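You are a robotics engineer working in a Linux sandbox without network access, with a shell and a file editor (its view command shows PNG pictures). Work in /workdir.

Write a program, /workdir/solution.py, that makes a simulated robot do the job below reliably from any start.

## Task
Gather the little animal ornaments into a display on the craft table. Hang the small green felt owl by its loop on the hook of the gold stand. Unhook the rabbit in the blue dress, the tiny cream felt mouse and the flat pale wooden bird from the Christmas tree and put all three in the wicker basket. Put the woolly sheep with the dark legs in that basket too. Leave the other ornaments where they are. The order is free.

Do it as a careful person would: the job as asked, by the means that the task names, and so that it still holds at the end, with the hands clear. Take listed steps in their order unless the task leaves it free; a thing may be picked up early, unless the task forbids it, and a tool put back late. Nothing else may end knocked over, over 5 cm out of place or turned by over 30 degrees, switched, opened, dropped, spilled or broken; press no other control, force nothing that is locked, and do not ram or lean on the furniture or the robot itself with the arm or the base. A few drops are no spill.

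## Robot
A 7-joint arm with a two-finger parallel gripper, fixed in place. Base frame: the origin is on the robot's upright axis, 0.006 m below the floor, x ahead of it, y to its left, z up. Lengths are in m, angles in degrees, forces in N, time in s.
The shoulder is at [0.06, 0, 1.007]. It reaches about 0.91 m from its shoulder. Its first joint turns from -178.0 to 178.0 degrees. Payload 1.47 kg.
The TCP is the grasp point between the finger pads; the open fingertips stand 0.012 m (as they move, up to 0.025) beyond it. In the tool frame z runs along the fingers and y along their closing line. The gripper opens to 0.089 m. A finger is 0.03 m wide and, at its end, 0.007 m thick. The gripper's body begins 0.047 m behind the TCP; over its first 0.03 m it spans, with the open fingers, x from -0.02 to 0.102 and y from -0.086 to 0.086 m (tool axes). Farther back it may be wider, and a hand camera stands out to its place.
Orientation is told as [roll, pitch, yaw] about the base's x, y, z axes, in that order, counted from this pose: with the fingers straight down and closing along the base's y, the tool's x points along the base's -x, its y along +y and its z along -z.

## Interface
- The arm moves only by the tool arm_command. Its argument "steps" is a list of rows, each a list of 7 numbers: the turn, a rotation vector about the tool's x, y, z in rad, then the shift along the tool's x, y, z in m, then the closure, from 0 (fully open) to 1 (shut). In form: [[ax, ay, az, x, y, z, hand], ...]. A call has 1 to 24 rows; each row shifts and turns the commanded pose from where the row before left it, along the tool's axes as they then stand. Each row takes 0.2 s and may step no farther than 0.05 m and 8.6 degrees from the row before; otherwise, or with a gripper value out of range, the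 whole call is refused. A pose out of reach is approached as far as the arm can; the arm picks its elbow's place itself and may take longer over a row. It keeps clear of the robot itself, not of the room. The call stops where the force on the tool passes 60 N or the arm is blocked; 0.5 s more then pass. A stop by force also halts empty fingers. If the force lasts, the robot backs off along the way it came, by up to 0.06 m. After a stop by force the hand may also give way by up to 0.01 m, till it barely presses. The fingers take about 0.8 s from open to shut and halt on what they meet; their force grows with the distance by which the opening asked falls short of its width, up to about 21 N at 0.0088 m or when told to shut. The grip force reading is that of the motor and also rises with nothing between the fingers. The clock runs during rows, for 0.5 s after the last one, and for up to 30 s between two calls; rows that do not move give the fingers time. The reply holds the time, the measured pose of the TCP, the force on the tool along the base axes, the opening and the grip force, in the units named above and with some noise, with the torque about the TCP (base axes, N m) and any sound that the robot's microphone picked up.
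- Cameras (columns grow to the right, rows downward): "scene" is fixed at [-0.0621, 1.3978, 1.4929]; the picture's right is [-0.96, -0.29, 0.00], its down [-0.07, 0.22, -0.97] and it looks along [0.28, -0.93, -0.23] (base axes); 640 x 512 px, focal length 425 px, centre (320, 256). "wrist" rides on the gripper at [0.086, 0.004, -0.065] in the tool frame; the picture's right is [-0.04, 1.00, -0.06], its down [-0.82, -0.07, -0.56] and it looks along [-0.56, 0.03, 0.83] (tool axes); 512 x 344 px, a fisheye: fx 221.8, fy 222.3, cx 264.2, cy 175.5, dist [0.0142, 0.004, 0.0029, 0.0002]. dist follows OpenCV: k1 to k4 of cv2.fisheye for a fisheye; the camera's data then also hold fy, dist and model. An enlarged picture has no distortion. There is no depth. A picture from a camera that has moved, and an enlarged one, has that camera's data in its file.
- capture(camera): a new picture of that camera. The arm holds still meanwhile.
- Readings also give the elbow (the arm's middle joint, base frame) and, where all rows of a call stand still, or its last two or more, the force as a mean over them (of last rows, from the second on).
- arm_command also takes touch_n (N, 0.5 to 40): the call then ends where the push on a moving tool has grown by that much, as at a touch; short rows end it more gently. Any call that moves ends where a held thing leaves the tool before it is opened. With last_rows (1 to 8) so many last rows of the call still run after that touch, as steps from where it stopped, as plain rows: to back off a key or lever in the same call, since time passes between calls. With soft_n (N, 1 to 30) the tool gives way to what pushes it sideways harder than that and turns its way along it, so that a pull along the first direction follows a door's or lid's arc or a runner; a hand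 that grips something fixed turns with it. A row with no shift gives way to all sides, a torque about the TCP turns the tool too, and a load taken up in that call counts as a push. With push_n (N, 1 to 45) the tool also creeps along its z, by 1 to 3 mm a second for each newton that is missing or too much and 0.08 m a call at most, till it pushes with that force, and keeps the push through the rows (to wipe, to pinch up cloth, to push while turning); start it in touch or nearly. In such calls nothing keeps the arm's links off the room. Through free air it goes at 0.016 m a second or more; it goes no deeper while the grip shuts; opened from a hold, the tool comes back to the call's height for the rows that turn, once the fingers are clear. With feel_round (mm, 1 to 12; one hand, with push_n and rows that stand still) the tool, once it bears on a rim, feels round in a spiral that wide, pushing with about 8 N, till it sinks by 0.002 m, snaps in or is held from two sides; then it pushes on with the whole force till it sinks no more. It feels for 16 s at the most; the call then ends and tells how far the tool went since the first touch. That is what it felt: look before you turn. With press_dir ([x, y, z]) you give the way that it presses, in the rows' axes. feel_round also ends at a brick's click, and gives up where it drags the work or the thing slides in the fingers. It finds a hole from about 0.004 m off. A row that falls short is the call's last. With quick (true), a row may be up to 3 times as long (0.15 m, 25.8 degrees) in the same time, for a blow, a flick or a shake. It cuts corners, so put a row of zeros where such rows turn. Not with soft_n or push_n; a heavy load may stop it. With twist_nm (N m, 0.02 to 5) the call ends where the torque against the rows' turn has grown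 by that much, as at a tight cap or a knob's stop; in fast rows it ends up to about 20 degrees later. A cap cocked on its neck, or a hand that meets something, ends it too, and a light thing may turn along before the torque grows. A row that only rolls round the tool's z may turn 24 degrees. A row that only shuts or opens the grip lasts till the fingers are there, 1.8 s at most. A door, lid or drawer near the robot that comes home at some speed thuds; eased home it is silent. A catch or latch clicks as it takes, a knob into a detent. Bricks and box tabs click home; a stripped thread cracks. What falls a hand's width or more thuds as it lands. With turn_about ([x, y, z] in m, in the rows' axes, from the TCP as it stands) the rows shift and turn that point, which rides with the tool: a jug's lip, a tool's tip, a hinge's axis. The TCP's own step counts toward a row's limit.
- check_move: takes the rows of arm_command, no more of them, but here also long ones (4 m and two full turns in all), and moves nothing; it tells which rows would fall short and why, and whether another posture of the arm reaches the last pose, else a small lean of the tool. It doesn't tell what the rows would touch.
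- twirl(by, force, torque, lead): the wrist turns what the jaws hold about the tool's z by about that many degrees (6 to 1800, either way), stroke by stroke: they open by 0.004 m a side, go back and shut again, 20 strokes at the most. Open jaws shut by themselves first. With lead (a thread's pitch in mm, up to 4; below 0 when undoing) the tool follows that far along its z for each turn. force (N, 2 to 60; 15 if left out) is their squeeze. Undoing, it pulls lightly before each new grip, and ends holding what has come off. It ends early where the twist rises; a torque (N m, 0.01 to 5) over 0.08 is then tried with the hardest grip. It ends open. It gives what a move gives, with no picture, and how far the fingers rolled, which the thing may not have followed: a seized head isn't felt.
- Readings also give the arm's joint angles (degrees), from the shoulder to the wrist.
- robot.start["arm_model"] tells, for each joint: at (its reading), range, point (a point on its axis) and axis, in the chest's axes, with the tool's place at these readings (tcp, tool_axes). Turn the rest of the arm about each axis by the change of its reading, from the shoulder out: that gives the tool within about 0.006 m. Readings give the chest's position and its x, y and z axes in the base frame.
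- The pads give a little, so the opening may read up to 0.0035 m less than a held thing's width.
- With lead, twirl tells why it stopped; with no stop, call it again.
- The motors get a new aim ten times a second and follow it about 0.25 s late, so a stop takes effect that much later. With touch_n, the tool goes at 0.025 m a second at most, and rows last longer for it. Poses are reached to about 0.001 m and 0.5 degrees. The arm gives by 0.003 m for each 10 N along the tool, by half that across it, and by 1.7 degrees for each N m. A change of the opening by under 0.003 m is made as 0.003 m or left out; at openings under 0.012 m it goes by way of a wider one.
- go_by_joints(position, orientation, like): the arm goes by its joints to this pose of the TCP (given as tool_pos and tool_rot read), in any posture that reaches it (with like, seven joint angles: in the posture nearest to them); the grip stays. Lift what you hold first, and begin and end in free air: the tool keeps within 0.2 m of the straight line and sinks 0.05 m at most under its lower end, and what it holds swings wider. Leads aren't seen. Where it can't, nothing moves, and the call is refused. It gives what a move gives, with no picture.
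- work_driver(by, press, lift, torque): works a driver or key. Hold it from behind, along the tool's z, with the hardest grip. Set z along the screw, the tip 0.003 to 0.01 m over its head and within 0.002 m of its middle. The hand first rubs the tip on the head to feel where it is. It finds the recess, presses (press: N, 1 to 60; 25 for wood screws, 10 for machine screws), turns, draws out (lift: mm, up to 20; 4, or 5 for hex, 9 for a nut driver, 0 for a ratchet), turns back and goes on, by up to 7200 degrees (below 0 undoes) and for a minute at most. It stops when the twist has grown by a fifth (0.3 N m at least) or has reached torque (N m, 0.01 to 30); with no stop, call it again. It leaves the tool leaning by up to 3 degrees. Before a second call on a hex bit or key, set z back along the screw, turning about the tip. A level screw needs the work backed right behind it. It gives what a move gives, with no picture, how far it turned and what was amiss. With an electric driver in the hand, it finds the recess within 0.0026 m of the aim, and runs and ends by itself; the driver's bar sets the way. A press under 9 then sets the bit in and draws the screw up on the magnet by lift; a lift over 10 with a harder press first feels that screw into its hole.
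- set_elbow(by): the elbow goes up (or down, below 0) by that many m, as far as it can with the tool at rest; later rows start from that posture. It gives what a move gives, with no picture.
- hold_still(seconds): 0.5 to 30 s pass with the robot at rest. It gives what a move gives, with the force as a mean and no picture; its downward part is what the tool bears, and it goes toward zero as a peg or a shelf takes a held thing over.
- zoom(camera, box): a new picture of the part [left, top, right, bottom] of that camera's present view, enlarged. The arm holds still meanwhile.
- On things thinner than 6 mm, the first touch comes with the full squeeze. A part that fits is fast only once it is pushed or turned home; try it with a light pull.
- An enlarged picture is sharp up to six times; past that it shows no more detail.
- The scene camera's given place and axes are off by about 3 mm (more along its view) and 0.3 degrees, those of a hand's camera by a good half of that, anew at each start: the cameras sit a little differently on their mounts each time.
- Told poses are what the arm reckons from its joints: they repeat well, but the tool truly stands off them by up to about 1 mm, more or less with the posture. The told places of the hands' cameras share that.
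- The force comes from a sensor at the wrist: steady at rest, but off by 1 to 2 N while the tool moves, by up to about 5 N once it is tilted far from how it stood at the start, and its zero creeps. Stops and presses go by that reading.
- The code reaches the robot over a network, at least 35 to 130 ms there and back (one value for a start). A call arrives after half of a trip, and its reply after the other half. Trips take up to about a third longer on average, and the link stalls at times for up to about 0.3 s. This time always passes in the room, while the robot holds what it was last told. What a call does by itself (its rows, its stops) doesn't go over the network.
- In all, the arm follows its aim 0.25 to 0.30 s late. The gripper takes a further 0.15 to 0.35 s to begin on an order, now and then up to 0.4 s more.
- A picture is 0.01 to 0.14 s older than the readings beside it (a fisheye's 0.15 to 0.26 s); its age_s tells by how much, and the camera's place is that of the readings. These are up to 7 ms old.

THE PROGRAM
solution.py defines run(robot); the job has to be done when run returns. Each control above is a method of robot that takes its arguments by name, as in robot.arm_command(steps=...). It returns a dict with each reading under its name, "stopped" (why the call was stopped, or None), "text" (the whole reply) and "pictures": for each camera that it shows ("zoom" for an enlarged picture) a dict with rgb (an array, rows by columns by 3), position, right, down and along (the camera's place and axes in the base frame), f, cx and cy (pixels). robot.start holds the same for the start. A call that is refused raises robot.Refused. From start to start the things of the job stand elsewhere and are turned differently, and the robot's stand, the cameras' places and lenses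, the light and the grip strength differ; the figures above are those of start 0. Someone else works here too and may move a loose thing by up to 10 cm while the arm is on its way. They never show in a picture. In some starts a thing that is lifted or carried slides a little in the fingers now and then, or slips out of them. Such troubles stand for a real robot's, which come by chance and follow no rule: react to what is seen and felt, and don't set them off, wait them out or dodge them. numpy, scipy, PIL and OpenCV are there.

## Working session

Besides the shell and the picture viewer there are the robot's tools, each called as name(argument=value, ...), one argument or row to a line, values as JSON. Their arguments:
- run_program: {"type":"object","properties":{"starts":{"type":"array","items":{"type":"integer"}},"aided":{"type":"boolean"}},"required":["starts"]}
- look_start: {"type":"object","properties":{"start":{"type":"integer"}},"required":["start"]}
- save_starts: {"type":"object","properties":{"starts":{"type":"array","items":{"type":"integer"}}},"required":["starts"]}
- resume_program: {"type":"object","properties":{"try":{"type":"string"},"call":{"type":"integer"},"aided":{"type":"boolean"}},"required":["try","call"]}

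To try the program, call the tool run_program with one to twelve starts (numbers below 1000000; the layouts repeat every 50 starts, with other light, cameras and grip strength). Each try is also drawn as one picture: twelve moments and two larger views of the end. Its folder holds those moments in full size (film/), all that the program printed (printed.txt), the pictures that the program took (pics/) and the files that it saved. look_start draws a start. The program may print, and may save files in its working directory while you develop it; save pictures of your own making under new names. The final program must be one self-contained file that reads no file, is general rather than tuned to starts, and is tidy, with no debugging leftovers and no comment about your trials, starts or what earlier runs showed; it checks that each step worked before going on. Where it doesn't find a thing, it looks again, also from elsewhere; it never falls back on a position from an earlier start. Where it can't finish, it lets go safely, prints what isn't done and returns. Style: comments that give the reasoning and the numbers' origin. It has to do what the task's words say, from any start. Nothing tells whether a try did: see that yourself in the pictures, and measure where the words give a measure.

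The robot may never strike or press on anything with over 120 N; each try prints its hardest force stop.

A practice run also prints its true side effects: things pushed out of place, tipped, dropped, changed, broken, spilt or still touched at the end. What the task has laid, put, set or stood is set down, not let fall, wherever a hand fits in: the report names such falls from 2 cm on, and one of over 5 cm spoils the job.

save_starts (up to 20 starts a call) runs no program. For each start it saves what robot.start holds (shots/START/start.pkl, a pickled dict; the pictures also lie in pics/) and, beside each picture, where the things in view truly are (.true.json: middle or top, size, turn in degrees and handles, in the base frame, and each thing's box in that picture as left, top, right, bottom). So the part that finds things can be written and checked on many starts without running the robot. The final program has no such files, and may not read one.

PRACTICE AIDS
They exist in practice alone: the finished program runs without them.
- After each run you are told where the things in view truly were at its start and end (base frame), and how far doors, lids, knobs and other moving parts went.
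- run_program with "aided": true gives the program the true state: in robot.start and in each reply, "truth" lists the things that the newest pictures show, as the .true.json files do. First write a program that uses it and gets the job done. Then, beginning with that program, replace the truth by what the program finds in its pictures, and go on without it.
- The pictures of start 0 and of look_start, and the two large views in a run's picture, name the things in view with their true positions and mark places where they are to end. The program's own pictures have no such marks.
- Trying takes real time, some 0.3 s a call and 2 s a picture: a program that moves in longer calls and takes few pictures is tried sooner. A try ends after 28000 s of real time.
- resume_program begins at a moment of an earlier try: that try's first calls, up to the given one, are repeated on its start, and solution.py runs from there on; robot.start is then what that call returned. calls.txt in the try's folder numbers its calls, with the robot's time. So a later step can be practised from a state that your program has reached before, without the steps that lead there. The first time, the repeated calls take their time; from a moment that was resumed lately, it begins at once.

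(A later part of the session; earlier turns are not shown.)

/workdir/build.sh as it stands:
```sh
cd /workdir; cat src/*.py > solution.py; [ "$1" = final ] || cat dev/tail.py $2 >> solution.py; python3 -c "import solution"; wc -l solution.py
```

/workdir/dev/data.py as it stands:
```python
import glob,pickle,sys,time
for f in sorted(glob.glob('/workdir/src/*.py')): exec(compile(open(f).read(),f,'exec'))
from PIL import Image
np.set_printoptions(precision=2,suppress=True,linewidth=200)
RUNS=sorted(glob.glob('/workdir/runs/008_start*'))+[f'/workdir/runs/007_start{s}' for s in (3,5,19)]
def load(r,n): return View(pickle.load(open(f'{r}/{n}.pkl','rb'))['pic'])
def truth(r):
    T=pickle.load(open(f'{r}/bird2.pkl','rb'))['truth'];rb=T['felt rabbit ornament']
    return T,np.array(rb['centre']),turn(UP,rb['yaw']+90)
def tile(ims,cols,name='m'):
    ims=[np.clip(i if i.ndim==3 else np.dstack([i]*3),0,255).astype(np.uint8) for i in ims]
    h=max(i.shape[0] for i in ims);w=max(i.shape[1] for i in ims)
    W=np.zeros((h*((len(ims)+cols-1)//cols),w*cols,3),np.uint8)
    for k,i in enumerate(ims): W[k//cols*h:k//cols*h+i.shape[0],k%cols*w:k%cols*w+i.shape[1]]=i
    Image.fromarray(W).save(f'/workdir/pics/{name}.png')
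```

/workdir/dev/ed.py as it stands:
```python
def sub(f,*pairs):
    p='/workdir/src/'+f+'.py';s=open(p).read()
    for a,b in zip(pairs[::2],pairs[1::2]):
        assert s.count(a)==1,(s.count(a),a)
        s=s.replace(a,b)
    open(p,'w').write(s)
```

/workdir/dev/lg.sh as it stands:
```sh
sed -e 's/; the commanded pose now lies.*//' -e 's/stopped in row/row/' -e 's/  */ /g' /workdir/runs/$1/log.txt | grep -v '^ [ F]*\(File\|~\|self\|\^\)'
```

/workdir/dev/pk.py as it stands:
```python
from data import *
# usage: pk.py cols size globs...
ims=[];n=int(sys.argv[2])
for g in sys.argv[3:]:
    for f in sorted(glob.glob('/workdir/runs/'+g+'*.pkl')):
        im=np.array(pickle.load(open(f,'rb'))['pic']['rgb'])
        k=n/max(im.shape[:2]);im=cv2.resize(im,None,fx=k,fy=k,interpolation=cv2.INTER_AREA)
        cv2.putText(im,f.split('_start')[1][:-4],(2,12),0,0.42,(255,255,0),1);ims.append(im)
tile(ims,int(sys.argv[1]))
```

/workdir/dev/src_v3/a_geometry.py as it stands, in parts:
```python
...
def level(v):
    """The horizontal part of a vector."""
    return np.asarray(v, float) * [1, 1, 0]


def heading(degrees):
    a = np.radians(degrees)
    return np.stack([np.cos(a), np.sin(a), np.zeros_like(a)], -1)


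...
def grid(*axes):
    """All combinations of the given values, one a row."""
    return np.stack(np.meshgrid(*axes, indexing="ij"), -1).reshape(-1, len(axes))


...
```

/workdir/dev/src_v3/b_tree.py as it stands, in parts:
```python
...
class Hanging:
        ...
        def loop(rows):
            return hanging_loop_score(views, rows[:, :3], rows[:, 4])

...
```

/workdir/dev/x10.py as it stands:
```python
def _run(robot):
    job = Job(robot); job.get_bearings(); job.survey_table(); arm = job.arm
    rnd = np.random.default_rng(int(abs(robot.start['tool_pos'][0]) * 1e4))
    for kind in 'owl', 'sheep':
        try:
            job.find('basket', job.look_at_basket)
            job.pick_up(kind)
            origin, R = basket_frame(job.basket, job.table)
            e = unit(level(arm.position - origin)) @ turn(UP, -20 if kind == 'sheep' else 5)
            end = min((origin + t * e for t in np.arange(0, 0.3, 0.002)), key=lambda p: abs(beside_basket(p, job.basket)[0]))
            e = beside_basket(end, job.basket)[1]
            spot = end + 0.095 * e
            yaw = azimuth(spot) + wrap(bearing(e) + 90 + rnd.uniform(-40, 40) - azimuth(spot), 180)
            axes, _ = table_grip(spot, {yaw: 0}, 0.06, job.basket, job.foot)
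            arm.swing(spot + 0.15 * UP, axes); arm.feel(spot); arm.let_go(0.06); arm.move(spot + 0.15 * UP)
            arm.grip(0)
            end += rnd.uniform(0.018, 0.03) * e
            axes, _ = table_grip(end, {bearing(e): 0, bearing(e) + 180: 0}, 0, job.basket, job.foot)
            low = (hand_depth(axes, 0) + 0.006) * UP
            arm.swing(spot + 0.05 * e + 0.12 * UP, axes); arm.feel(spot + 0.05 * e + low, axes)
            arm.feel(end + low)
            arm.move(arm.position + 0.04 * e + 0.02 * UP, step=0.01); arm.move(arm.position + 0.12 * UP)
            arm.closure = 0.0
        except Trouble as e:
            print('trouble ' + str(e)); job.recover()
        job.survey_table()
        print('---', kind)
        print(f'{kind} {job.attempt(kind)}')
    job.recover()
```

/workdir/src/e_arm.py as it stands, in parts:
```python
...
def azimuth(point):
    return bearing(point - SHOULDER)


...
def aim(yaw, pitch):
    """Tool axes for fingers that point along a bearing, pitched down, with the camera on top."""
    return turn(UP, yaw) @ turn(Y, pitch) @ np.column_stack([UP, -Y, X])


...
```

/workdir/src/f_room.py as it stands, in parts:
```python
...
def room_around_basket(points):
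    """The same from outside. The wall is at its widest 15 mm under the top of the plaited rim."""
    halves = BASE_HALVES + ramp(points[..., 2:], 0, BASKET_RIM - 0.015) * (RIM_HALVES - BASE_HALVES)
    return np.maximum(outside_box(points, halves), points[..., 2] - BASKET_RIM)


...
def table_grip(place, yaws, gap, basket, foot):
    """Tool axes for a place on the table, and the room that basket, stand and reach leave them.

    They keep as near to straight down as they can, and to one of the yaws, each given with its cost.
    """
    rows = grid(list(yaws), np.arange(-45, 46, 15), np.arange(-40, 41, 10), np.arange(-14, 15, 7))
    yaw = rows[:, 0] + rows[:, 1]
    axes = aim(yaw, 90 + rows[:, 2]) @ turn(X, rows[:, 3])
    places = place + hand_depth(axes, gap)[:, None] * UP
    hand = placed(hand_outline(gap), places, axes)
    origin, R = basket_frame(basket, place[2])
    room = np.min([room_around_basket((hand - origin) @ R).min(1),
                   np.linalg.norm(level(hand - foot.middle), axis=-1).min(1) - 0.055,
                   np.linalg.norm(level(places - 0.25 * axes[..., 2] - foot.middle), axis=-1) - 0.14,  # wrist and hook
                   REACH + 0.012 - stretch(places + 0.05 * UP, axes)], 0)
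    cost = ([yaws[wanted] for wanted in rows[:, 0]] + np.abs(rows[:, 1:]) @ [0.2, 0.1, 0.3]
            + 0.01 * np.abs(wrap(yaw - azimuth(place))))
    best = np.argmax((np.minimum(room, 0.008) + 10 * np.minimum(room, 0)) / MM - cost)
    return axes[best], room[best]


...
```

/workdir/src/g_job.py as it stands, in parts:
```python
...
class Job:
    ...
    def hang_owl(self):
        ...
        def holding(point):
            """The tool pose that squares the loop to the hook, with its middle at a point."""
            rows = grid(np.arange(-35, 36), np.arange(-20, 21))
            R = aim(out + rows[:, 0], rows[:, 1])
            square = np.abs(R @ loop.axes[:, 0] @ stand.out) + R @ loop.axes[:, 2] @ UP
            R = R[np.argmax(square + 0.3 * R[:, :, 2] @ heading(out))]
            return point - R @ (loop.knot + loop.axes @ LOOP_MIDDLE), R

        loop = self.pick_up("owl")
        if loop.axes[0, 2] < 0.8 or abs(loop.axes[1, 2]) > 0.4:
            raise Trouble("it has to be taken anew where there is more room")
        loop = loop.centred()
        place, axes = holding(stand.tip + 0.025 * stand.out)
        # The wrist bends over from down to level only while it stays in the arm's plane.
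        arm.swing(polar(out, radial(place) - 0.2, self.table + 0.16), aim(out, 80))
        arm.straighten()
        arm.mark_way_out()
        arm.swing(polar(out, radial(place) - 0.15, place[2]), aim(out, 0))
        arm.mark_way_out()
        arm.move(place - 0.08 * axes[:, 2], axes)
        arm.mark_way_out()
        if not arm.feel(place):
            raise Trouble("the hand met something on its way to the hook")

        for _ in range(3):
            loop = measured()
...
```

```bash
cd /workdir/dev; python3 - <<'E'
from ed import *
sub('g_job','''            rows = grid(np.arange(-35, 36), np.arange(-20, 21))
''','''            # With the fingers any more level, the wrist would hang as low as the basket's rim.
            rows = grid(np.arange(-35, 36), np.arange(8, 25))
''','place[2]), aim(out, 0))','place[2]), aim(out, 8))',
'''        if loop.axes[0, 2] < 0.8 or abs(loop.axes[1, 2]) > 0.4:''','''        if abs(loop.axes[1, 2]) > 0.4 or (aim(0, 16) @ loop.axes)[2, 2] < 0.8:''')
sub('f_room','''    room = np.min([room_around_basket((hand - origin) @ R).min(1),
                   np.linalg.norm(level(hand - foot.middle), axis=-1).min(1) - 0.055,
                   np.linalg.norm(level(places - 0.25 * axes[..., 2] - foot.middle), axis=-1) - 0.14,  # wrist and hook
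''','''    wrists = level(places - 0.25 * axes[..., 2] - foot.middle)
    room = np.min([room_around_basket((hand - origin) @ R).min(1),
                   np.linalg.norm(level(hand - foot.middle), axis=-1).min(1) - 0.055,  # the stand's foot
                   np.linalg.norm(wrists, axis=-1) - 0.14,  # its hook
                   wrists @ heading(azimuth(foot.middle) + 90) + 0.11,  # the twigs beyond the table's end
''')
E
sed -i "s/        print(f'{kind} {job.attempt(kind)}')/&; job.recover()/" x10.py; cd ..; sh build.sh dev dev/x10.py; sh dev/lg.sh 033_start152 | grep  'roll_over\|stroke\|PRINT\|fit:sheep' | cut -c1-150 | tail -22; sh dev/lg.sh 033_start157 | grep  'lay_in\|PRINT' | cut -c1-170 | tail -22
```

```text
1525 solution.py
 FIT Lying fit:sheep/2 likeness=0.18 middle=[0.493 0.472 0.772] yaw=199.45 origin=[0.475 0.463 0.772]
308 roll_over:1096 t467 [0.398 0.273 0.922] [ 31 -14 7 146 7 30 -10] [-0.1 0.5 0.6] 0.0 21.4
309 roll_over:1097 t472 [0.496 0.477 0.934] [ 42 18 7 114 46 13 120] [0.1 1.4 0.6] 0.0 21.0
310 roll_over:1099 t477 [0.496 0.477 0.818] [ 30 34 24 110 70 0 89] [-0.2 1.3 0.4] 0.0 21.2
311 roll_over:1099 t478 [0.496 0.477 0.813] [ 29 35 25 109 71 -1 88] [0.1 1.2 0.1] 0.0 20.6
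312 stroke:736 t484 [0.474 0.467 0.808] [ 12 42 48 111 79 -14 71] [2. 2.1 9.6] 0.0 21.6
313 roll_over:1103 t486 [0.472 0.466 0.821] [ 23 33 34 113 79 -5 79] [0.3 1.5 0.2] 0.0 20.9
314 roll_over:1104 t488 [0.497 0.476 0.933] [ 43 18 6 114 46 14 121] [0.4 1.4 0.2] 0.0 20.9
 FIT Lying fit:sheep/2 likeness=0.74 middle=[0.309 0.217 0.782] yaw=321.98 origin=[0.323 0.203 0.782]
 FIT Lying fit:sheep/2 likeness=0.19 middle=[0.487 0.469 0.777] yaw=229.07 origin=[0.476 0.453 0.777]
 FIT Lying fit:sheep/2 likeness=0.31 middle=[0.228 0.738 0.766] yaw=52.81 origin=[0.238 0.755 0.766]
 FIT Lying fit:sheep/2 likeness=0.74 middle=[0.309 0.217 0.78 ] yaw=322.71 origin=[0.324 0.203 0.78 ]
 FIT Lying fit:sheep/2 likeness=0.32 middle=[0.225 0.74 0.765] yaw=52.63 origin=[0.239 0.754 0.765]
 FIT Lying fit:sheep/2 likeness=0.31 middle=[0.213 0.662 0.767] yaw=288.57 origin=[0.222 0.644 0.767]
PRINT The owl: the owl was not seen on the table.
PRINT owl False
 FIT Lying fit:sheep/2 likeness=0.74 middle=[0.309 0.217 0.781] yaw=322.57 origin=[0.323 0.203 0.781]
 FIT Lying fit:sheep/1 likeness=0.69 middle=[0.308 0.221 0.781] yaw=322.45 origin=[0.323 0.207 0.781]
PRINT --- sheep
 FIT Lying fit:sheep/2 likeness=0.65 middle=[0.295 0.398 0.785] yaw=310.66 origin=[0.306 0.381 0.785]
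PRINT taken 0 56 56
PRINT sheep True
PRINT --- owl
PRINT scene [ 0.006 -0.001 0.008] 0.7930996417999268
PRINT threaded [ 0.005 -0.003 -0.004] [ 0.003 -0.003 -0.001] 0.8400735855102539
PRINT owl True
PRINT --- sheep
152 lay_in_basket:1154 t254 [0.193 0.464 0.952] [ 72 -8 6 135 -24 36 55] [ 0.2 0.1 -0.2] 0.0213 27.4
153 lay_in_basket:1156 t257 [0.194 0.463 0.901] [ 70 -3 7 138 -30 28 61] [ 0.1 0.2 -0.1] 0.0207 27.7
154 lay_in_basket:1158 t259 [0.194 0.464 0.866] [ 69 2 7 139 -37 23 67] [ 0. 0.2 -0.3] 0.0 22.5 row 8: the held thing left the tool; the commanded pose is now the measure
PRINT The sheep: it slipped from the fingers.
157 lay_in_basket:1154 t262 [0.194 0.463 0.952] [ 70 -8 8 135 -23 36 54] [ 0.1 0.3 -0.2] 0.0 22.8
158 lay_in_basket:1156 t265 [0.193 0.464 0.901] [ 68 -2 9 138 -30 28 61] [ 0. 0.1 -0.1] 0.0 22.8
159 lay_in_basket:1158 t269 [0.194 0.464 0.823] [ 68 9 7 139 -49 18 78] [ 0.3 0.2 -0.3] 0.0 22.4 row 18: TOUCH
160 lay_in_basket:1166 t270 [0.195 0.464 0.827] [ 67 8 7 139 -48 19 77] [ 0.3 0.2 -0.2] 0.0 22.5
161 lay_in_basket:1167 t272 [0.195 0.464 0.827] [ 67 8 7 139 -48 19 77] [ 0.3 0.1 -0.4] 0.0201 0.1
162 lay_in_basket:1167 t274 [0.195 0.464 0.827] [ 67 8 7 139 -48 19 77] [ 0.3 0. -0.3] 0.0408 0.1
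163 lay_in_basket:1167 t275 [0.195 0.464 0.827] [ 67 8 7 139 -48 19 77] [ 0.3 0. -0.4] 0.0609 0.1
164 lay_in_basket:1168 t277 [0.192 0.464 0.901] [ 67 -3 10 138 -30 28 61] [ 0.1 -0.2 -0.8] 0.0609 0.1
165 lay_in_basket:1168 t279 [0.194 0.463 0.952] [ 67 -8 10 135 -22 36 53] [ 0.2 0.3 -0.4] 0.0609 0.1
166 lay_in_basket:1169 t281 [0.194 0.463 0.952] [ 67 -8 10 135 -22 36 53] [ 0.1 0.1 -0.4] 0.0 21.7
PRINT taken 0 53 53
PRINT sheep True
```

run_program(
  starts=[153,166,168,155,158,162],
  aided=true,
)

```text
start 153: the program ran to its end; ended at 315 s after 173 calls; force stops 0; side effects: none; picture: runs/034_start153/film.png
truly, at the start (base frame, m): felt owl ornament middle [0.524, 0.017, 0.772], turned 4.0 degrees; display stand hook top [0.719, 0.054, 1.061], turned -158.0 degrees; wicker basket middle [0.461, 0.336, 0.807], turned -65.0 degrees; felt rabbit ornament middle [0.268, -0.561, 1.589], turned -87.0 degrees; felt mouse ornament middle [0.303, -0.487, 1.517], turned -87.0 degrees; felt sheep ornament middle [0.405, -0.018, 0.771], turned 5.0 degrees
truly, at the end (base frame, m): felt owl ornament middle [0.717, 0.06, 1.022], turned 147.0 degrees; display stand hook top [0.719, 0.054, 1.061], turned -158.0 degrees; wooden bird ornament middle [0.265, -0.476, 1.39], turned -87.0 degrees; wicker basket middle [0.461, 0.336, 0.807], turned -65.0 degrees; felt rabbit ornament middle [0.268, -0.561, 1.589], turned -87.0 degrees; felt mouse ornament middle [0.303, -0.487, 1.517], turned -87.0 degrees; felt sheep ornament middle [0.483, 0.362, 0.779], turned -75.0 degrees
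truly, parts that move: green fold-out ornament cover turns from 0 (shut) to 355 (open) degrees: -0 at the start, -0 to -0 on the way, -0 at the end
owl True
sheep True

start 166: the program ran to its end; ended at 310 s after 170 calls; force stops 0; side effects: none; picture: runs/034_start166/film.png
truly, at the start (base frame, m): felt owl ornament middle [0.464, 0.419, 0.767], turned 46.0 degrees; display stand hook top [0.565, 0.597, 1.056], turned -142.0 degrees; wooden bird ornament middle [0.581, -0.125, 1.385], turned -47.0 degrees; wicker basket middle [0.226, 0.515, 0.803], turned 131.0 degrees; felt rabbit ornament middle [0.637, -0.189, 1.584], turned -47.0 degrees; felt mouse ornament middle [0.617, -0.109, 1.512], turned -47.0 degrees; felt sheep ornament middle [0.396, 0.317, 0.766], turned 47.0 degrees; large lace bow middle [0.486, -0.223, 1.12], turned -47.0 degrees; large ribbon bow middle [0.506, -0.303, 1.233], turned -47.0 degrees; pink paper honeycomb drop middle [0.544, -0.297, 1.058], turned -47.0 degrees; teal paper honeycomb ball middle [0.753, 0.089, 1.297], turned -47.0 degrees; knitted skate ornament middle [0.568, -0.354, 1.319], turned -47.0 degrees
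truly, at the end (base frame, m): felt owl ornament middle [0.561, 0.603, 1.017], turned 161.0 degrees; display stand hook top [0.565, 0.597, 1.056], turned -142.0 degrees; wooden bird ornament middle [0.581, -0.125, 1.385], turned -47.0 degrees; wicker basket middle [0.226, 0.515, 0.803], turned 131.0 degrees; felt rabbit ornament middle [0.637, -0.189, 1.584], turned -47.0 degrees; felt mouse ornament middle [0.617, -0.109, 1.512], turned -47.0 degrees; felt sheep ornament middle [0.243, 0.524, 0.774], turned -51.0 degrees
truly, parts that move: right table drawer slides from 0 (shut) to 320 (open) mm: 0 at the start, 0 to 0 on the way, 0 at the end; green fold-out ornament cover turns from 0 (shut) to 355 (open) degrees: -0 at the start, -0 to -0 on the way, -0 at the end; brown fold-out ornament cover turns from 0 (shut) to 355 (open) degrees: 354.8 at the start, 354.8 to 354.8 on the way, 354.8 at the end
owl True
sheep True

start 168: the program ran to its end; ended at 293 s after 170 calls; force stops 0; side effects: none; picture: runs/034_start168/film.png
truly, at the start (base frame, m): felt owl ornament middle [0.398, 0.331, 0.772], turned 43.0 degrees; display stand hook top [0.553, 0.486, 1.061], turned -148.0 degrees; wooden bird ornament middle [0.5, -0.215, 1.39], turned -49.0 degrees; wicker basket middle [0.216, 0.457, 0.808], turned -32.0 degrees; felt rabbit ornament middle [0.555, -0.281, 1.589], turned -49.0 degrees; felt mouse ornament middle [0.537, -0.2, 1.517], turned -49.0 degrees; felt sheep ornament middle [0.328, 0.232, 0.771], turned 45.0 degrees; large lace bow middle [0.403, -0.311, 1.125], turned -49.0 degrees; teal paper honeycomb ball middle [0.678, -0.007, 1.302], turned -49.0 degrees; large ribbon bow middle [0.421, -0.392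, 1.238], turned -49.0 degrees; pink paper honeycomb drop middle [0.459, -0.387, 1.063], turned -49.0 degrees
truly, at the end (base frame, m): felt owl ornament middle [0.55, 0.501, 1.022], turned 155.0 degrees; display stand hook top [0.557, 0.49, 1.061], turned -151.0 degrees; wooden bird ornament middle [0.5, -0.215, 1.39], turned -49.0 degrees; wicker basket middle [0.216, 0.458, 0.808], turned -32.0 degrees; felt rabbit ornament middle [0.555, -0.281, 1.589], turned -49.0 degrees; felt mouse ornament middle [0.537, -0.2, 1.517], turned -49.0 degrees; felt sheep ornament middle [0.246, 0.483, 0.779], turned 133.0 degrees
truly, parts that move: green fold-out ornament cover turns from 0 (shut) to 355 (open) degrees: -0 at the start, -0 to -0 on the way, -0 at the end; right table drawer slides from 0 (shut) to 320 (open) mm: 0 at the start, 0 to 0 on the way, 0 at the end
owl True
sheep True

start 155: the program ran to its end; ended at 539 s after 345 calls; force stops 0; side effects: none; picture: runs/034_start155/film.png
truly, at the start (base frame, m): felt owl ornament middle [0.528, -0.006, 0.78], turned -1.0 degrees; display stand hook top [0.76, 0.032, 1.069], turned 161.0 degrees; wooden bird ornament middle [0.232, -0.477, 1.397], turned -92.0 degrees; wicker basket middle [0.487, 0.367, 0.813], turned -86.0 degrees; felt rabbit ornament middle [0.227, -0.562, 1.596], turned -92.0 degrees; felt mouse ornament middle [0.269, -0.491, 1.524], turned -92.0 degrees; felt sheep ornament middle [0.407, -0.032, 0.779], turned 2.0 degrees
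truly, at the end (base frame, m): felt owl ornament middle [0.767, 0.042, 1.03], turned 109.0 degrees; display stand hook top [0.763, 0.031, 1.069], turned 157.0 degrees; wooden bird ornament middle [0.232, -0.477, 1.397], turned -92.0 degrees; wicker basket middle [0.491, 0.37, 0.813], turned -85.0 degrees; felt rabbit ornament middle [0.227, -0.562, 1.596], turned -92.0 degrees; felt mouse ornament middle [0.269, -0.491, 1.524], turned -92.0 degrees; felt sheep ornament middle [0.501, 0.359, 0.786], turned 73.0 degrees
truly, parts that move: green fold-out ornament cover turns from 0 (shut) to 355 (open) degrees: -0 at the start, -0 to -0 on the way, -0 at the end
The owl: the hook is no longer where it was seen.
The owl: the loop did not go over the hook.
owl True
sheep True

start 158: the program ran to its end; ended at 297 s after 170 calls; force stops 0; side effects: none; picture: runs/034_start158/film.png
truly, at the start (base frame, m): felt owl ornament middle [0.613, 0.08, 0.768], turned 3.0 degrees; display stand hook top [0.816, 0.112, 1.057], turned -165.0 degrees; wooden bird ornament middle [0.35, -0.41, 1.386], turned -88.0 degrees; wicker basket middle [0.503, 0.284, 0.804], turned -98.0 degrees; felt rabbit ornament middle [0.351, -0.495, 1.585], turned -88.0 degrees; felt mouse ornament middle [0.387, -0.422, 1.513], turned -88.0 degrees; felt sheep ornament middle [0.494, 0.046, 0.768], turned 5.0 degrees; large lace bow middle [0.214, -0.424, 1.122], turned -88.0 degrees; teal paper honeycomb ball middle [0.619, -0.359, 1.298], turned -88.0 degrees
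truly, at the end (base frame, m): felt owl ornament middle [0.813, 0.122, 1.018], turned 133.0 degrees; display stand hook top [0.816, 0.112, 1.057], turned -165.0 degrees; wooden bird ornament middle [0.35, -0.41, 1.386], turned -88.0 degrees; wicker basket middle [0.504, 0.284, 0.804], turned -98.0 degrees; felt rabbit ornament middle [0.351, -0.495, 1.585], turned -88.0 degrees; felt mouse ornament middle [0.387, -0.422, 1.513], turned -88.0 degrees; felt sheep ornament middle [0.541, 0.284, 0.776], turned 58.0 degrees
truly, parts that move: green fold-out ornament cover turns from 0 (shut) to 355 (open) degrees: -0 at the start, -0 to -0 on the way, -0 at the end
owl True
sheep True

start 162: the program ran to its end; ended at 313 s after 173 calls; force stops 0; side effects: none; picture: runs/034_start162/film.png
truly, at the start (base frame, m): felt owl ornament middle [0.511, 0.416, 0.776], turned 39.0 degrees; display stand hook top [0.63, 0.553, 1.064], turned -129.0 degrees; wooden bird ornament middle [0.583, -0.136, 1.393], turned -52.0 degrees; wicker basket middle [0.245, 0.644, 0.809], turned -39.0 degrees; felt rabbit ornament middle [0.634, -0.205, 1.592], turned -52.0 degrees; felt mouse ornament middle [0.621, -0.124, 1.52], turned -52.0 degrees; felt sheep ornament middle [0.431, 0.317, 0.774], turned 41.0 degrees; large lace bow middle [0.481, -0.228, 1.128], turned -52.0 degrees; large ribbon bow middle [0.495, -0.309, 1.241], turned -52.0 degrees; pink paper honeycomb drop middle [0.533, -0.306, 1.066], turned -52.0 degrees; knitted skate ornament middle [0.553, -0.364, 1.327], turned -52.0 degrees
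truly, at the end (base frame, m): felt owl ornament middle [0.624, 0.559, 1.025], turned 169.0 degrees; display stand hook top [0.63, 0.553, 1.064], turned -129.0 degrees; wooden bird ornament middle [0.583, -0.136, 1.393], turned -52.0 degrees; wicker basket middle [0.235, 0.653, 0.809], turned -39.0 degrees; felt rabbit ornament middle [0.634, -0.205, 1.592], turned -52.0 degrees; felt mouse ornament middle [0.621, -0.124, 1.52], turned -52.0 degrees; felt sheep ornament middle [0.262, 0.674, 0.782], turned -1.0 degrees
truly, parts that move: green fold-out ornament cover turns from 0 (shut) to 355 (open) degrees: -0 at the start, -0 to -0 on the way, -0 at the end; right table drawer slides from 0 (shut) to 320 (open) mm: 0 at the start, 0 to 0 on the way, 0 at the end; brown fold-out ornament cover turns from 0 (shut) to 355 (open) degrees: 354.8 at the start, 354.8 to 354.8 on the way, 354.8 at the end
owl True
sheep True
```

```bash
cd /workdir; sh dev/lg.sh 033_start152 | grep -B9 '^308 ' | cut -c1-150;  sh dev/lg.sh 034_start155 | grep -v 'survey_table\|straighten\|foot/4\|basket/4\|to_table\|set_down\|look_at\|Lying' | cut -c1-150 | sed -n '/--- owl/,/owl True/p' | grep -v 'pick_up:11\(29\|35\|41\|44\)' | head -120
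```

```text
 FIT Lying fit:sheep/2 likeness=0.74 middle=[0.309 0.217 0.78 ] yaw=323.06 origin=[0.324 0.203 0.78 ]
304 look_at_animal:1047 t463 [0.323 0.354 0.92 ] [ 35 -13 20 144 2 31 10] [-0.3 0.7 0.6] 0.0888 0.0
306 look_at_animal:1047 t464 [0.398 0.272 0.922] [ 31 -14 7 146 7 30 -11] [-0.2 0.8 0.4] 0.0888 0.0
 FIT Lying owl/2 likeness=0.54 middle=[0.489 0.472 0.776] yaw=489.57 origin=[0.473 0.491 0.776]
 FIT Lying owl/2 likeness=0.42 middle=[0.545 0.366 0.783] yaw=144.86 origin=[0.525 0.38 0.783]
 FIT Lying fit:owl/2 likeness=0.55 middle=[0.49 0.473 0.773] yaw=125.71 origin=[0.476 0.494 0.773]
 FIT Lying fit:sheep/2 likeness=0.18 middle=[0.493 0.472 0.772] yaw=199.45 origin=[0.475 0.463 0.772]
 FIT Loop lying_loop knot=[0.481 0.492 0.776] seen=[0.413 0.029]
 FIT Loop lying_loop knot=[0.516 0.458 0.766] seen=[0.312 0.112]
308 roll_over:1096 t467 [0.398 0.273 0.922] [ 31 -14 7 146 7 30 -10] [-0.1 0.5 0.6] 0.0 21.4
PRINT --- owl
 FIT Stand score=0.92 foot=[ 0.746 -0.008 0.768] yaw=69.09 out=[0.357 0.934 0. ] tip=[0.773 0.063 1.074] bend=[0.769 0.053 1.066]
PRINT scene [ 0.003 0.01 -0.022] 0.8001385927200317
 FIT Loop lying_loop knot=[0.526 0.15 0.774] seen=[0.42 0.468]
 FIT Loop lying_loop knot=[0.479 0.139 0.774] seen=[0.094 0.099]
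68 pick_up:1131 t119 [0.502 0.134 0.903] [ 8 3 10 124 -1 53 4] [-0.2 0.5 -0.2] 0.058 0.1
70 pick_up:1137 t122 [0.502 0.139 0.835] [ 8 10 9 129 -3 41 6] [ 0. 0.4 -0.4] 0.058 0.0
71 pick_up:1139 t125 [0.501 0.144 0.787] [ 9 16 9 130 -4 34 8] [-0.4 -0.3 0.8] 0.058 0.5 row 12: TOUCH
72 pick_up:1143 t126 [0.501 0.144 0.792] [ 9 15 9 130 -4 35 8] [ 0.1 0.4 -0.2] 0.058 0.1
73 take:758 t128 [0.501 0.144 0.793] [ 9 15 9 130 -4 35 8] [ 0. 0.2 -0.1] 0.0172 24.5
74 take:759 t129 [0.501 0.144 0.793] [ 9 15 9 130 -4 35 8] [-0.2 0.2 0. ] 0.0172 24.8
75 pick_up:1146 t130 [0.502 0.139 0.835] [ 8 10 9 129 -3 41 6] [ 0. 0.2 -0.7] 0.0172 24.5
76 pick_up:1146 t132 [0.502 0.134 0.902] [ 8 3 9 124 -1 53 4] [ 0.1 0.2 -0.3] 0.0172 25.3
77 hang_owl:1327 t134 [0.564 0.045 0.926] [ 2 3 4 124 0 44 0] [-0.3 0.2 -0.8] 0.0172 24.2
79 hang_owl:1330 t138 [0.613 0.049 1.035] [ 6 10 -1 149 0 -61 0] [-0.4 -0.4 -0.7] 0.0172 24.4
80 hang_owl:1332 t140 [0.683 0.114 1.045] [ 26 27 3 117 54 -59 -30] [-0.4 -0.1 -0.7] 0.0172 25.3
81 hang_owl:1334 t144 [0.76 0.093 1.034] [ 23 37 0 101 51 -51 -32] [-0.2 -0.2 -0.5] 0.0172 24.6
 FIT Loop measured knot=[0.782 0.087 1.057] seen=[0.489 0.504]
84 hang_owl:1341 t145 [0.757 0.086 1.036] [ 20 32 1 106 47 -45 -30] [-0.7 -0.3 -0.9] 0.0172 24.7
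85 hang_owl:1341 t147 [0.751 0.07 1.036] [ 18 30 1 110 44 -46 -27] [-0.2 -0.4 -0.8] 0.0172 24.5
86 hang_owl:1341 t148 [0.746 0.058 1.03 ] [ 16 29 2 113 39 -46 -24] [-0.3 -0.2 -0.9] 0.0172 24.6
87 hang_owl:1341 t149 [0.742 0.046 1.028] [ 14 29 2 115 38 -47 -22] [-0.4 -0.2 -0.6] 0.0172 25.1
 FIT Loop measured knot=[0.758 0.041 1.06 ] seen=[0.487 0.484]
PRINT threaded [-0.002 0.007 -0.011] [-0.001 -0.003 -0.001] 0.9022152423858643
91 hang_owl:1353 t151 [0.746 0.058 1.03 ] [ 16 29 1 113 39 -46 -24] [-0.4 -0.1 -1. ] 0.0172 24.5
92 hang_owl:1353 t152 [0.751 0.071 1.036] [ 18 30 1 110 43 -45 -27] [-0.2 -0.2 -0.8] 0.0172 25.0
93 hang_owl:1353 t153 [0.757 0.086 1.036] [ 21 32 0 106 47 -45 -30] [-0.2 -0.1 -0.4] 0.0172 24.7
94 hang_owl:1353 t154 [0.76 0.093 1.034] [ 23 37 0 101 51 -51 -31] [-0.3 -0.2 -0.5] 0.0172 24.8
 FIT Loop measured knot=[0.759 0.093 1.076] seen=[0.567 0.575]
97 hang_owl:1341 t156 [0.78 0.08 1.016] [ 21 41 -1 98 47 -50 -28] [-0.3 -0.4 -0.6] 0.0172 25.0
98 hang_owl:1341 t158 [0.773 0.066 1.015] [ 19 39 -1 102 43 -50 -25] [-0.5 -0.1 -0.5] 0.0168 24.5
99 hang_owl:1341 t159 [0.769 0.053 1.01 ] [ 17 39 -1 105 40 -52 -22] [-0.4 0. -0.7] 0.0172 25.1
100 hang_owl:1341 t160 [0.765 0.042 1.007] [ 16 38 -1 107 38 -52 -21] [-0.5 0. -0.6] 0.0172 24.3
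 FIT Loop measured knot=[0.785 0.039 1.044] seen=[0.583 0.43 ]
PRINT threaded [ 0.002 -0.012 0.011] [-0.006 -0.023 -0.001] 0.9682065844535828
PRINT The owl: the hook is no longer where it was seen.
 FIT Stand score=0.95 foot=[ 0.746 -0.008 0.766] yaw=70.46 out=[0.334 0.942 0. ] tip=[0.772 0.063 1.072] bend=[0.768 0.053 1.064]
PRINT scene [ 0.001 0.011 -0.022] 0.8662645220756531
 FIT Loop lying_loop knot=[0.531 0.025 0.781] seen=[0.577 0.542]
 FIT Loop lying_loop knot=[ 0.523 -0.023 0.775] seen=[0.054 0.162]
145 pick_up:1131 t226 [0.531 0.001 0.906] [ 9 4 -9 123 1 53 -91] [-0.5 0.1 -0.2] 0.058 0.0
147 pick_up:1137 t230 [0.531 0.002 0.835] [ 8 11 -8 127 2 42 -92] [-0.3 0.2 -0.3] 0.058 0.2
148 pick_up:1139 t233 [0.532 0.001 0.787] [ 8 17 -7 128 4 35 -93] [-0.6 0.2 1. ] 0.058 0.0 row 11: TOUCH
149 pick_up:1143 t234 [ 0.531 -0. 0.793] [ 8 17 -8 128 4 36 -93] [-0.2 0.4 -0.1] 0.058 0.0
150 take:758 t235 [0.531 0. 0.793] [ 8 17 -8 128 4 36 -93] [-0.5 0.4 0.5] 0.0172 24.5
151 take:759 t236 [0.531 0. 0.793] [ 8 17 -8 128 4 36 -93] [-0.7 0.3 1.3] 0.0172 25.0
152 pick_up:1146 t238 [0.531 0.001 0.836] [ 8 11 -8 127 2 42 -92] [-0.4 0. -0.1] 0.0172 24.9
153 pick_up:1146 t240 [0.532 0.002 0.906] [ 8 4 -8 122 1 53 -91] [-0.4 0.3 -0.1] 0.0172 24.4
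154 hang_owl:1327 t243 [0.568 0.045 0.926] [ 12 4 -8 123 1 44 0] [-0.4 -0.1 -0.2] 0.0172 25.0
156 hang_owl:1330 t247 [0.618 0.05 1.031] [ -9 12 15 148 1 -61 -3] [-0.6 -0.2 -0.4] 0.0172 24.5
157 hang_owl:1332 t248 [0.686 0.11 1.043] [ 13 28 18 117 50 -63 -33] [-0.5 -0.3 -0.4] 0.0172 25.2
158 hang_owl:1334 t252 [0.763 0.09 1.032] [ 12 38 14 100 47 -56 -36] [-0.6 -0.3 -0.3] 0.0172 25.0
 FIT Loop measured knot=[0.782 0.084 1.055] seen=[0.585 0.448]
161 hang_owl:1341 t254 [0.758 0.086 1.034] [ 12 36 14 101 52 -52 -40] [-0.3 -0.3 -0.9] 0.0172 25.0
162 hang_owl:1341 t256 [0.753 0.074 1.034] [ 10 34 14 105 48 -52 -36] [-0.9 -0.2 -0.2] 0.0172 25.4
163 hang_owl:1341 t257 [0.748 0.058 1.028] [ 8 33 14 108 46 -52 -34] [-0.4 -0.2 -0.5] 0.0172 24.4
164 hang_owl:1341 t258 [0.744 0.048 1.025] [ 7 32 14 110 44 -52 -32] [-0.5 -0.4 -0.3] 0.0172 25.0
 FIT Loop measured knot=[0.746 0.042 1.046] seen=[0.523 0.515]
PRINT threaded [0. 0.015 0.004] [-0. -0.003 0.001] 0.9187018275260925
168 hang_owl:1353 t260 [0.748 0.058 1.027] [ 8 33 14 108 46 -52 -34] [-0.4 -0.2 -0.3] 0.0172 24.4
169 hang_owl:1353 t261 [0.752 0.074 1.034] [ 10 34 14 105 48 -52 -36] [-0.5 -0.4 -0.4] 0.0172 25.1
170 hang_owl:1353 t262 [0.758 0.086 1.033] [ 12 36 13 102 51 -52 -38] [-0.9 -0.5 0. ] 0.0172 25.1
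171 hang_owl:1353 t263 [0.763 0.091 1.032] [ 13 38 13 100 48 -55 -36] [-0.6 -0.3 -0.1] 0.0172 24.6
 FIT Loop measured knot=[0.756 0.088 1.054] seen=[0.47 0.615]
174 hang_owl:1341 t265 [0.784 0.082 1.033] [ 12 41 12 95 47 -52 -37] [-0.8 -0.4 -0.3] 0.0172 24.9
175 hang_owl:1341 t266 [0.779 0.069 1.034] [ 10 39 12 99 45 -52 -35] [-0.9 -0.4 -0.4] 0.0172 24.9
176 hang_owl:1341 t268 [0.775 0.054 1.028] [ 7 38 14 101 42 -53 -33] [-0.8 -0.4 -0.2] 0.0172 25.3
177 hang_owl:1341 t269 [0.77 0.042 1.026] [ 6 38 13 104 40 -54 -31] [-0.6 0. -0.2] 0.0172 24.7
 FIT Loop measured knot=[0.749 0.045 1.058] seen=[0.376 0.599]
PRINT threaded [ 0. 0.015 -0.01 ] [-0. -0.003 0.001] 0.9094666838645935
181 hang_owl:1353 t271 [0.775 0.054 1.028] [ 8 38 13 101 43 -53 -33] [-0.8 -0.5 0. ] 0.0172 25.1
182 hang_owl:1353 t272 [0.778 0.069 1.033] [ 9 39 13 99 44 -52 -35] [-0.6 -0.5 -0.4] 0.0172 24.8
183 hang_owl:1353 t273 [0.784 0.081 1.033] [ 11 41 13 95 47 -53 -38] [-0.9 -0.3 -0.5] 0.0172 25.1
184 hang_owl:1353 t274 [0.763 0.091 1.033] [ 12 38 13 100 47 -56 -37] [-0.6 -0.2 -0.5] 0.0172 25.1
 FIT Loop measured knot=[0.757 0.088 1.053] seen=[0.542 0.604]
187 hang_owl:1341 t276 [0.784 0.084 1.036] [ 8 37 14 100 43 -46 -36] [-0.9 -0.5 -0.5] 0.0172 24.3
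188 hang_owl:1341 t277 [0.778 0.07 1.036] [ 6 35 14 103 40 -46 -34] [-0.4 -0.3 -0.5] 0.0172 25.0
189 hang_owl:1341 t279 [0.773 0.057 1.03 ] [ 4 34 14 106 36 -48 -30] [-0.7 -0.6 -0.4] 0.0172 24.9
190 hang_owl:1341 t280 [0.769 0.044 1.028] [ 2 33 14 108 34 -48 -28] [-0.7 -0.4 -0.3] 0.0172 24.4
 FIT Loop measured knot=[0.747 0.042 1.05 ] seen=[0.405 0.572]
PRINT threaded [ 0.001 0.015 -0.001] [-0. -0.003 0. ] 0.9006631970405579
194 hang_owl:1353 t282 [0.772 0.056 1.03 ] [ 4 34 14 106 37 -47 -30] [-0.9 -0.3 -0.4] 0.0172 24.7
195 hang_owl:1353 t283 [0.777 0.069 1.036] [ 6 35 14 104 39 -47 -32] [-0.6 -0.1 -0.3] 0.0172 24.2
196 hang_owl:1353 t284 [0.784 0.086 1.035] [ 9 37 13 100 43 -46 -35] [-0.8 -0.3 -0.2] 0.0172 25.0
197 hang_owl:1353 t285 [0.764 0.09 1.034] [ 12 39 14 100 48 -56 -37] [-0.7 -0.3 -0.1] 0.0172 25.3
PRINT The owl: the loop did not go over the hook.
 FIT Stand score=0.94 foot=[ 0.747 -0.009 0.764] yaw=70.29 out=[0.337 0.941 0. ] tip=[0.773 0.063 1.07 ] bend=[0.769 0.053 1.062]
PRINT scene [ 0.001 0.011 -0.022] 0.8543644547462463
 FIT Loop lying_loop knot=[0.539 0.056 0.782] seen=[0.504 0.503]
 FIT Loop lying_loop knot=[0.534 0.008 0.78 ] seen=[0.138 0.082]
235 pick_up:1131 t347 [0.542 0.031 0.905] [ 9 6 -6 120 1 54 -92] [-0.6 0.2 0.1] 0.058 0.1
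237 pick_up:1137 t351 [0.542 0.031 0.835] [ 9 13 -5 124 2 43 -92] [-0.5 0.2 0.1] 0.058 0.0
238 pick_up:1139 t354 [0.541 0.032 0.788] [ 8 19 -5 125 3 36 -93] [-0.9 0.3 0.9] 0.0576 0.1 row 12: TOUCH
239 pick_up:1143 t355 [0.54 0.031 0.792] [ 8 18 -5 126 3 37 -93] [-0.7 0.2 0. ] 0.058 0.1
240 take:758 t357 [0.54 0.031 0.793] [ 8 18 -5 125 3 37 -93] [-1.6 0.1 2.9] 0.0172 24.5
241 take:759 t358 [0.54 0.031 0.793] [ 8 18 -5 125 3 37 -93] [-1. 0.3 2.9] 0.0172 25.1
242 pick_up:1146 t360 [0.541 0.031 0.834] [ 8 13 -5 124 2 42 -92] [-0.7 0.3 0.3] 0.0172 25.2
243 pick_up:1146 t362 [0.541 0.031 0.905] [ 8 6 -5 120 0 54 -91] [-0.7 0.2 0.6] 0.0172 25.2
244 hang_owl:1327 t365 [0.569 0.045 0.926] [ 12 4 -7 123 1 44 -1] [-0.6 -0.2 0.2] 0.0172 24.9
246 hang_owl:1330 t368 [0.618 0.049 1.03 ] [ -5 12 10 147 1 -62 -2] [-1.4 -0.3 -0.5] 0.0172 25.0
247 hang_owl:1332 t369 [0.689 0.109 1.041] [ 16 28 13 117 51 -61 -32] [-1. -0.5 0.4] 0.0172 24.6
248 hang_owl:1334 t373 [0.765 0.09 1.029] [ 15 38 9 100 48 -54 -35] [-0.8 -0.4 -0.1] 0.0172 25.3
 FIT Loop measured knot=[0.779 0.088 1.062] seen=[0.532 0.551]
251 hang_owl:1341 t375 [0.761 0.084 1.021] [ 13 38 10 103 44 -54 -31] [-1.1 -0.4 -0.1] 0.0172 24.7
252 hang_owl:1341 t376 [0.756 0.07 1.022] [ 12 36 10 106 42 -54 -29] [-1. -0.4 -0.2] 0.0172 25.0
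253 hang_owl:1341 t378 [0.753 0.064 1.018] [ 11 36 10 108 40 -55 -27] [-1.4 0.3 -0.1] 0.0172 24.7 row 4: TOUCH
254 hang_owl:1353 t378 [0.757 0.069 1.021] [ 12 36 9 106 42 -54 -29] [-1. -0.4 0.1] 0.0172 25.2
255 hang_owl:1353 t380 [0.761 0.084 1.022] [ 14 38 9 103 45 -54 -31] [-0.7 -0.6 0. ] 0.0172 24.8
256 hang_owl:1353 t380 [0.765 0.09 1.029] [ 15 38 9 100 48 -54 -34] [-0.7 -0.3 0.2] 0.0172 24.0
 FIT Loop measured knot=[0.774 0.086 1.06 ] seen=[0.567 0.566]
259 hang_owl:1341 t382 [0.764 0.086 1.023] [ 16 39 9 100 49 -55 -34] [-0.8 -0.4 0.1] 0.0172 24.8
260 hang_owl:1341 t383 [0.758 0.071 1.024] [ 14 37 9 104 45 -54 -31] [-0.9 -0.4 -0.1] 0.0172 24.6
261 hang_owl:1341 t385 [0.754 0.057 1.017] [ 12 37 8 106 43 -55 -29] [-0.9 -0.8 0.2] 0.0172 24.6
262 hang_owl:1341 t386 [0.75 0.046 1.016] [ 11 36 8 108 41 -56 -27] [-0.8 -0.5 -0.2] 0.0172 24.8
 FIT Loop measured knot=[0.769 0.04 1.053] seen=[0.628 0.462]
PRINT threaded [-0. -0.001 -0.007] [ 0.001 -0.005 0.003] 0.944717288017273
266 hang_owl:1357 t388 [0.75 0.047 1.014] [ 11 36 8 108 41 -56 -27] [-1.1 -0.6 0. ] 0.0172 25.0 row 3: TOUCH
267 hang_owl:1359 t389 [0.751 0.046 1.014] [ 11 36 8 108 41 -56 -27] [-1. -0.6 -0.1] 0.0299 0.5
268 hang_owl:1359 t391 [0.751 0.046 1.014] [ 10 36 8 109 40 -56 -26] [-0.8 -0.7 -0.1] 0.042 0.1
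269 hang_owl:1359 t393 [0.751 0.046 1.014] [ 10 36 8 109 40 -56 -26] [-1. -0.5 -0.2] 0.0547 0.0
```

```bash
cd /workdir/dev; python3 pk.py 7 240 '033_start152/30[57]' '034_start155/*hang_owl_w' '034_start155/*views_?' '034_start155/*pick_up*'
```

```text
(no output)
```

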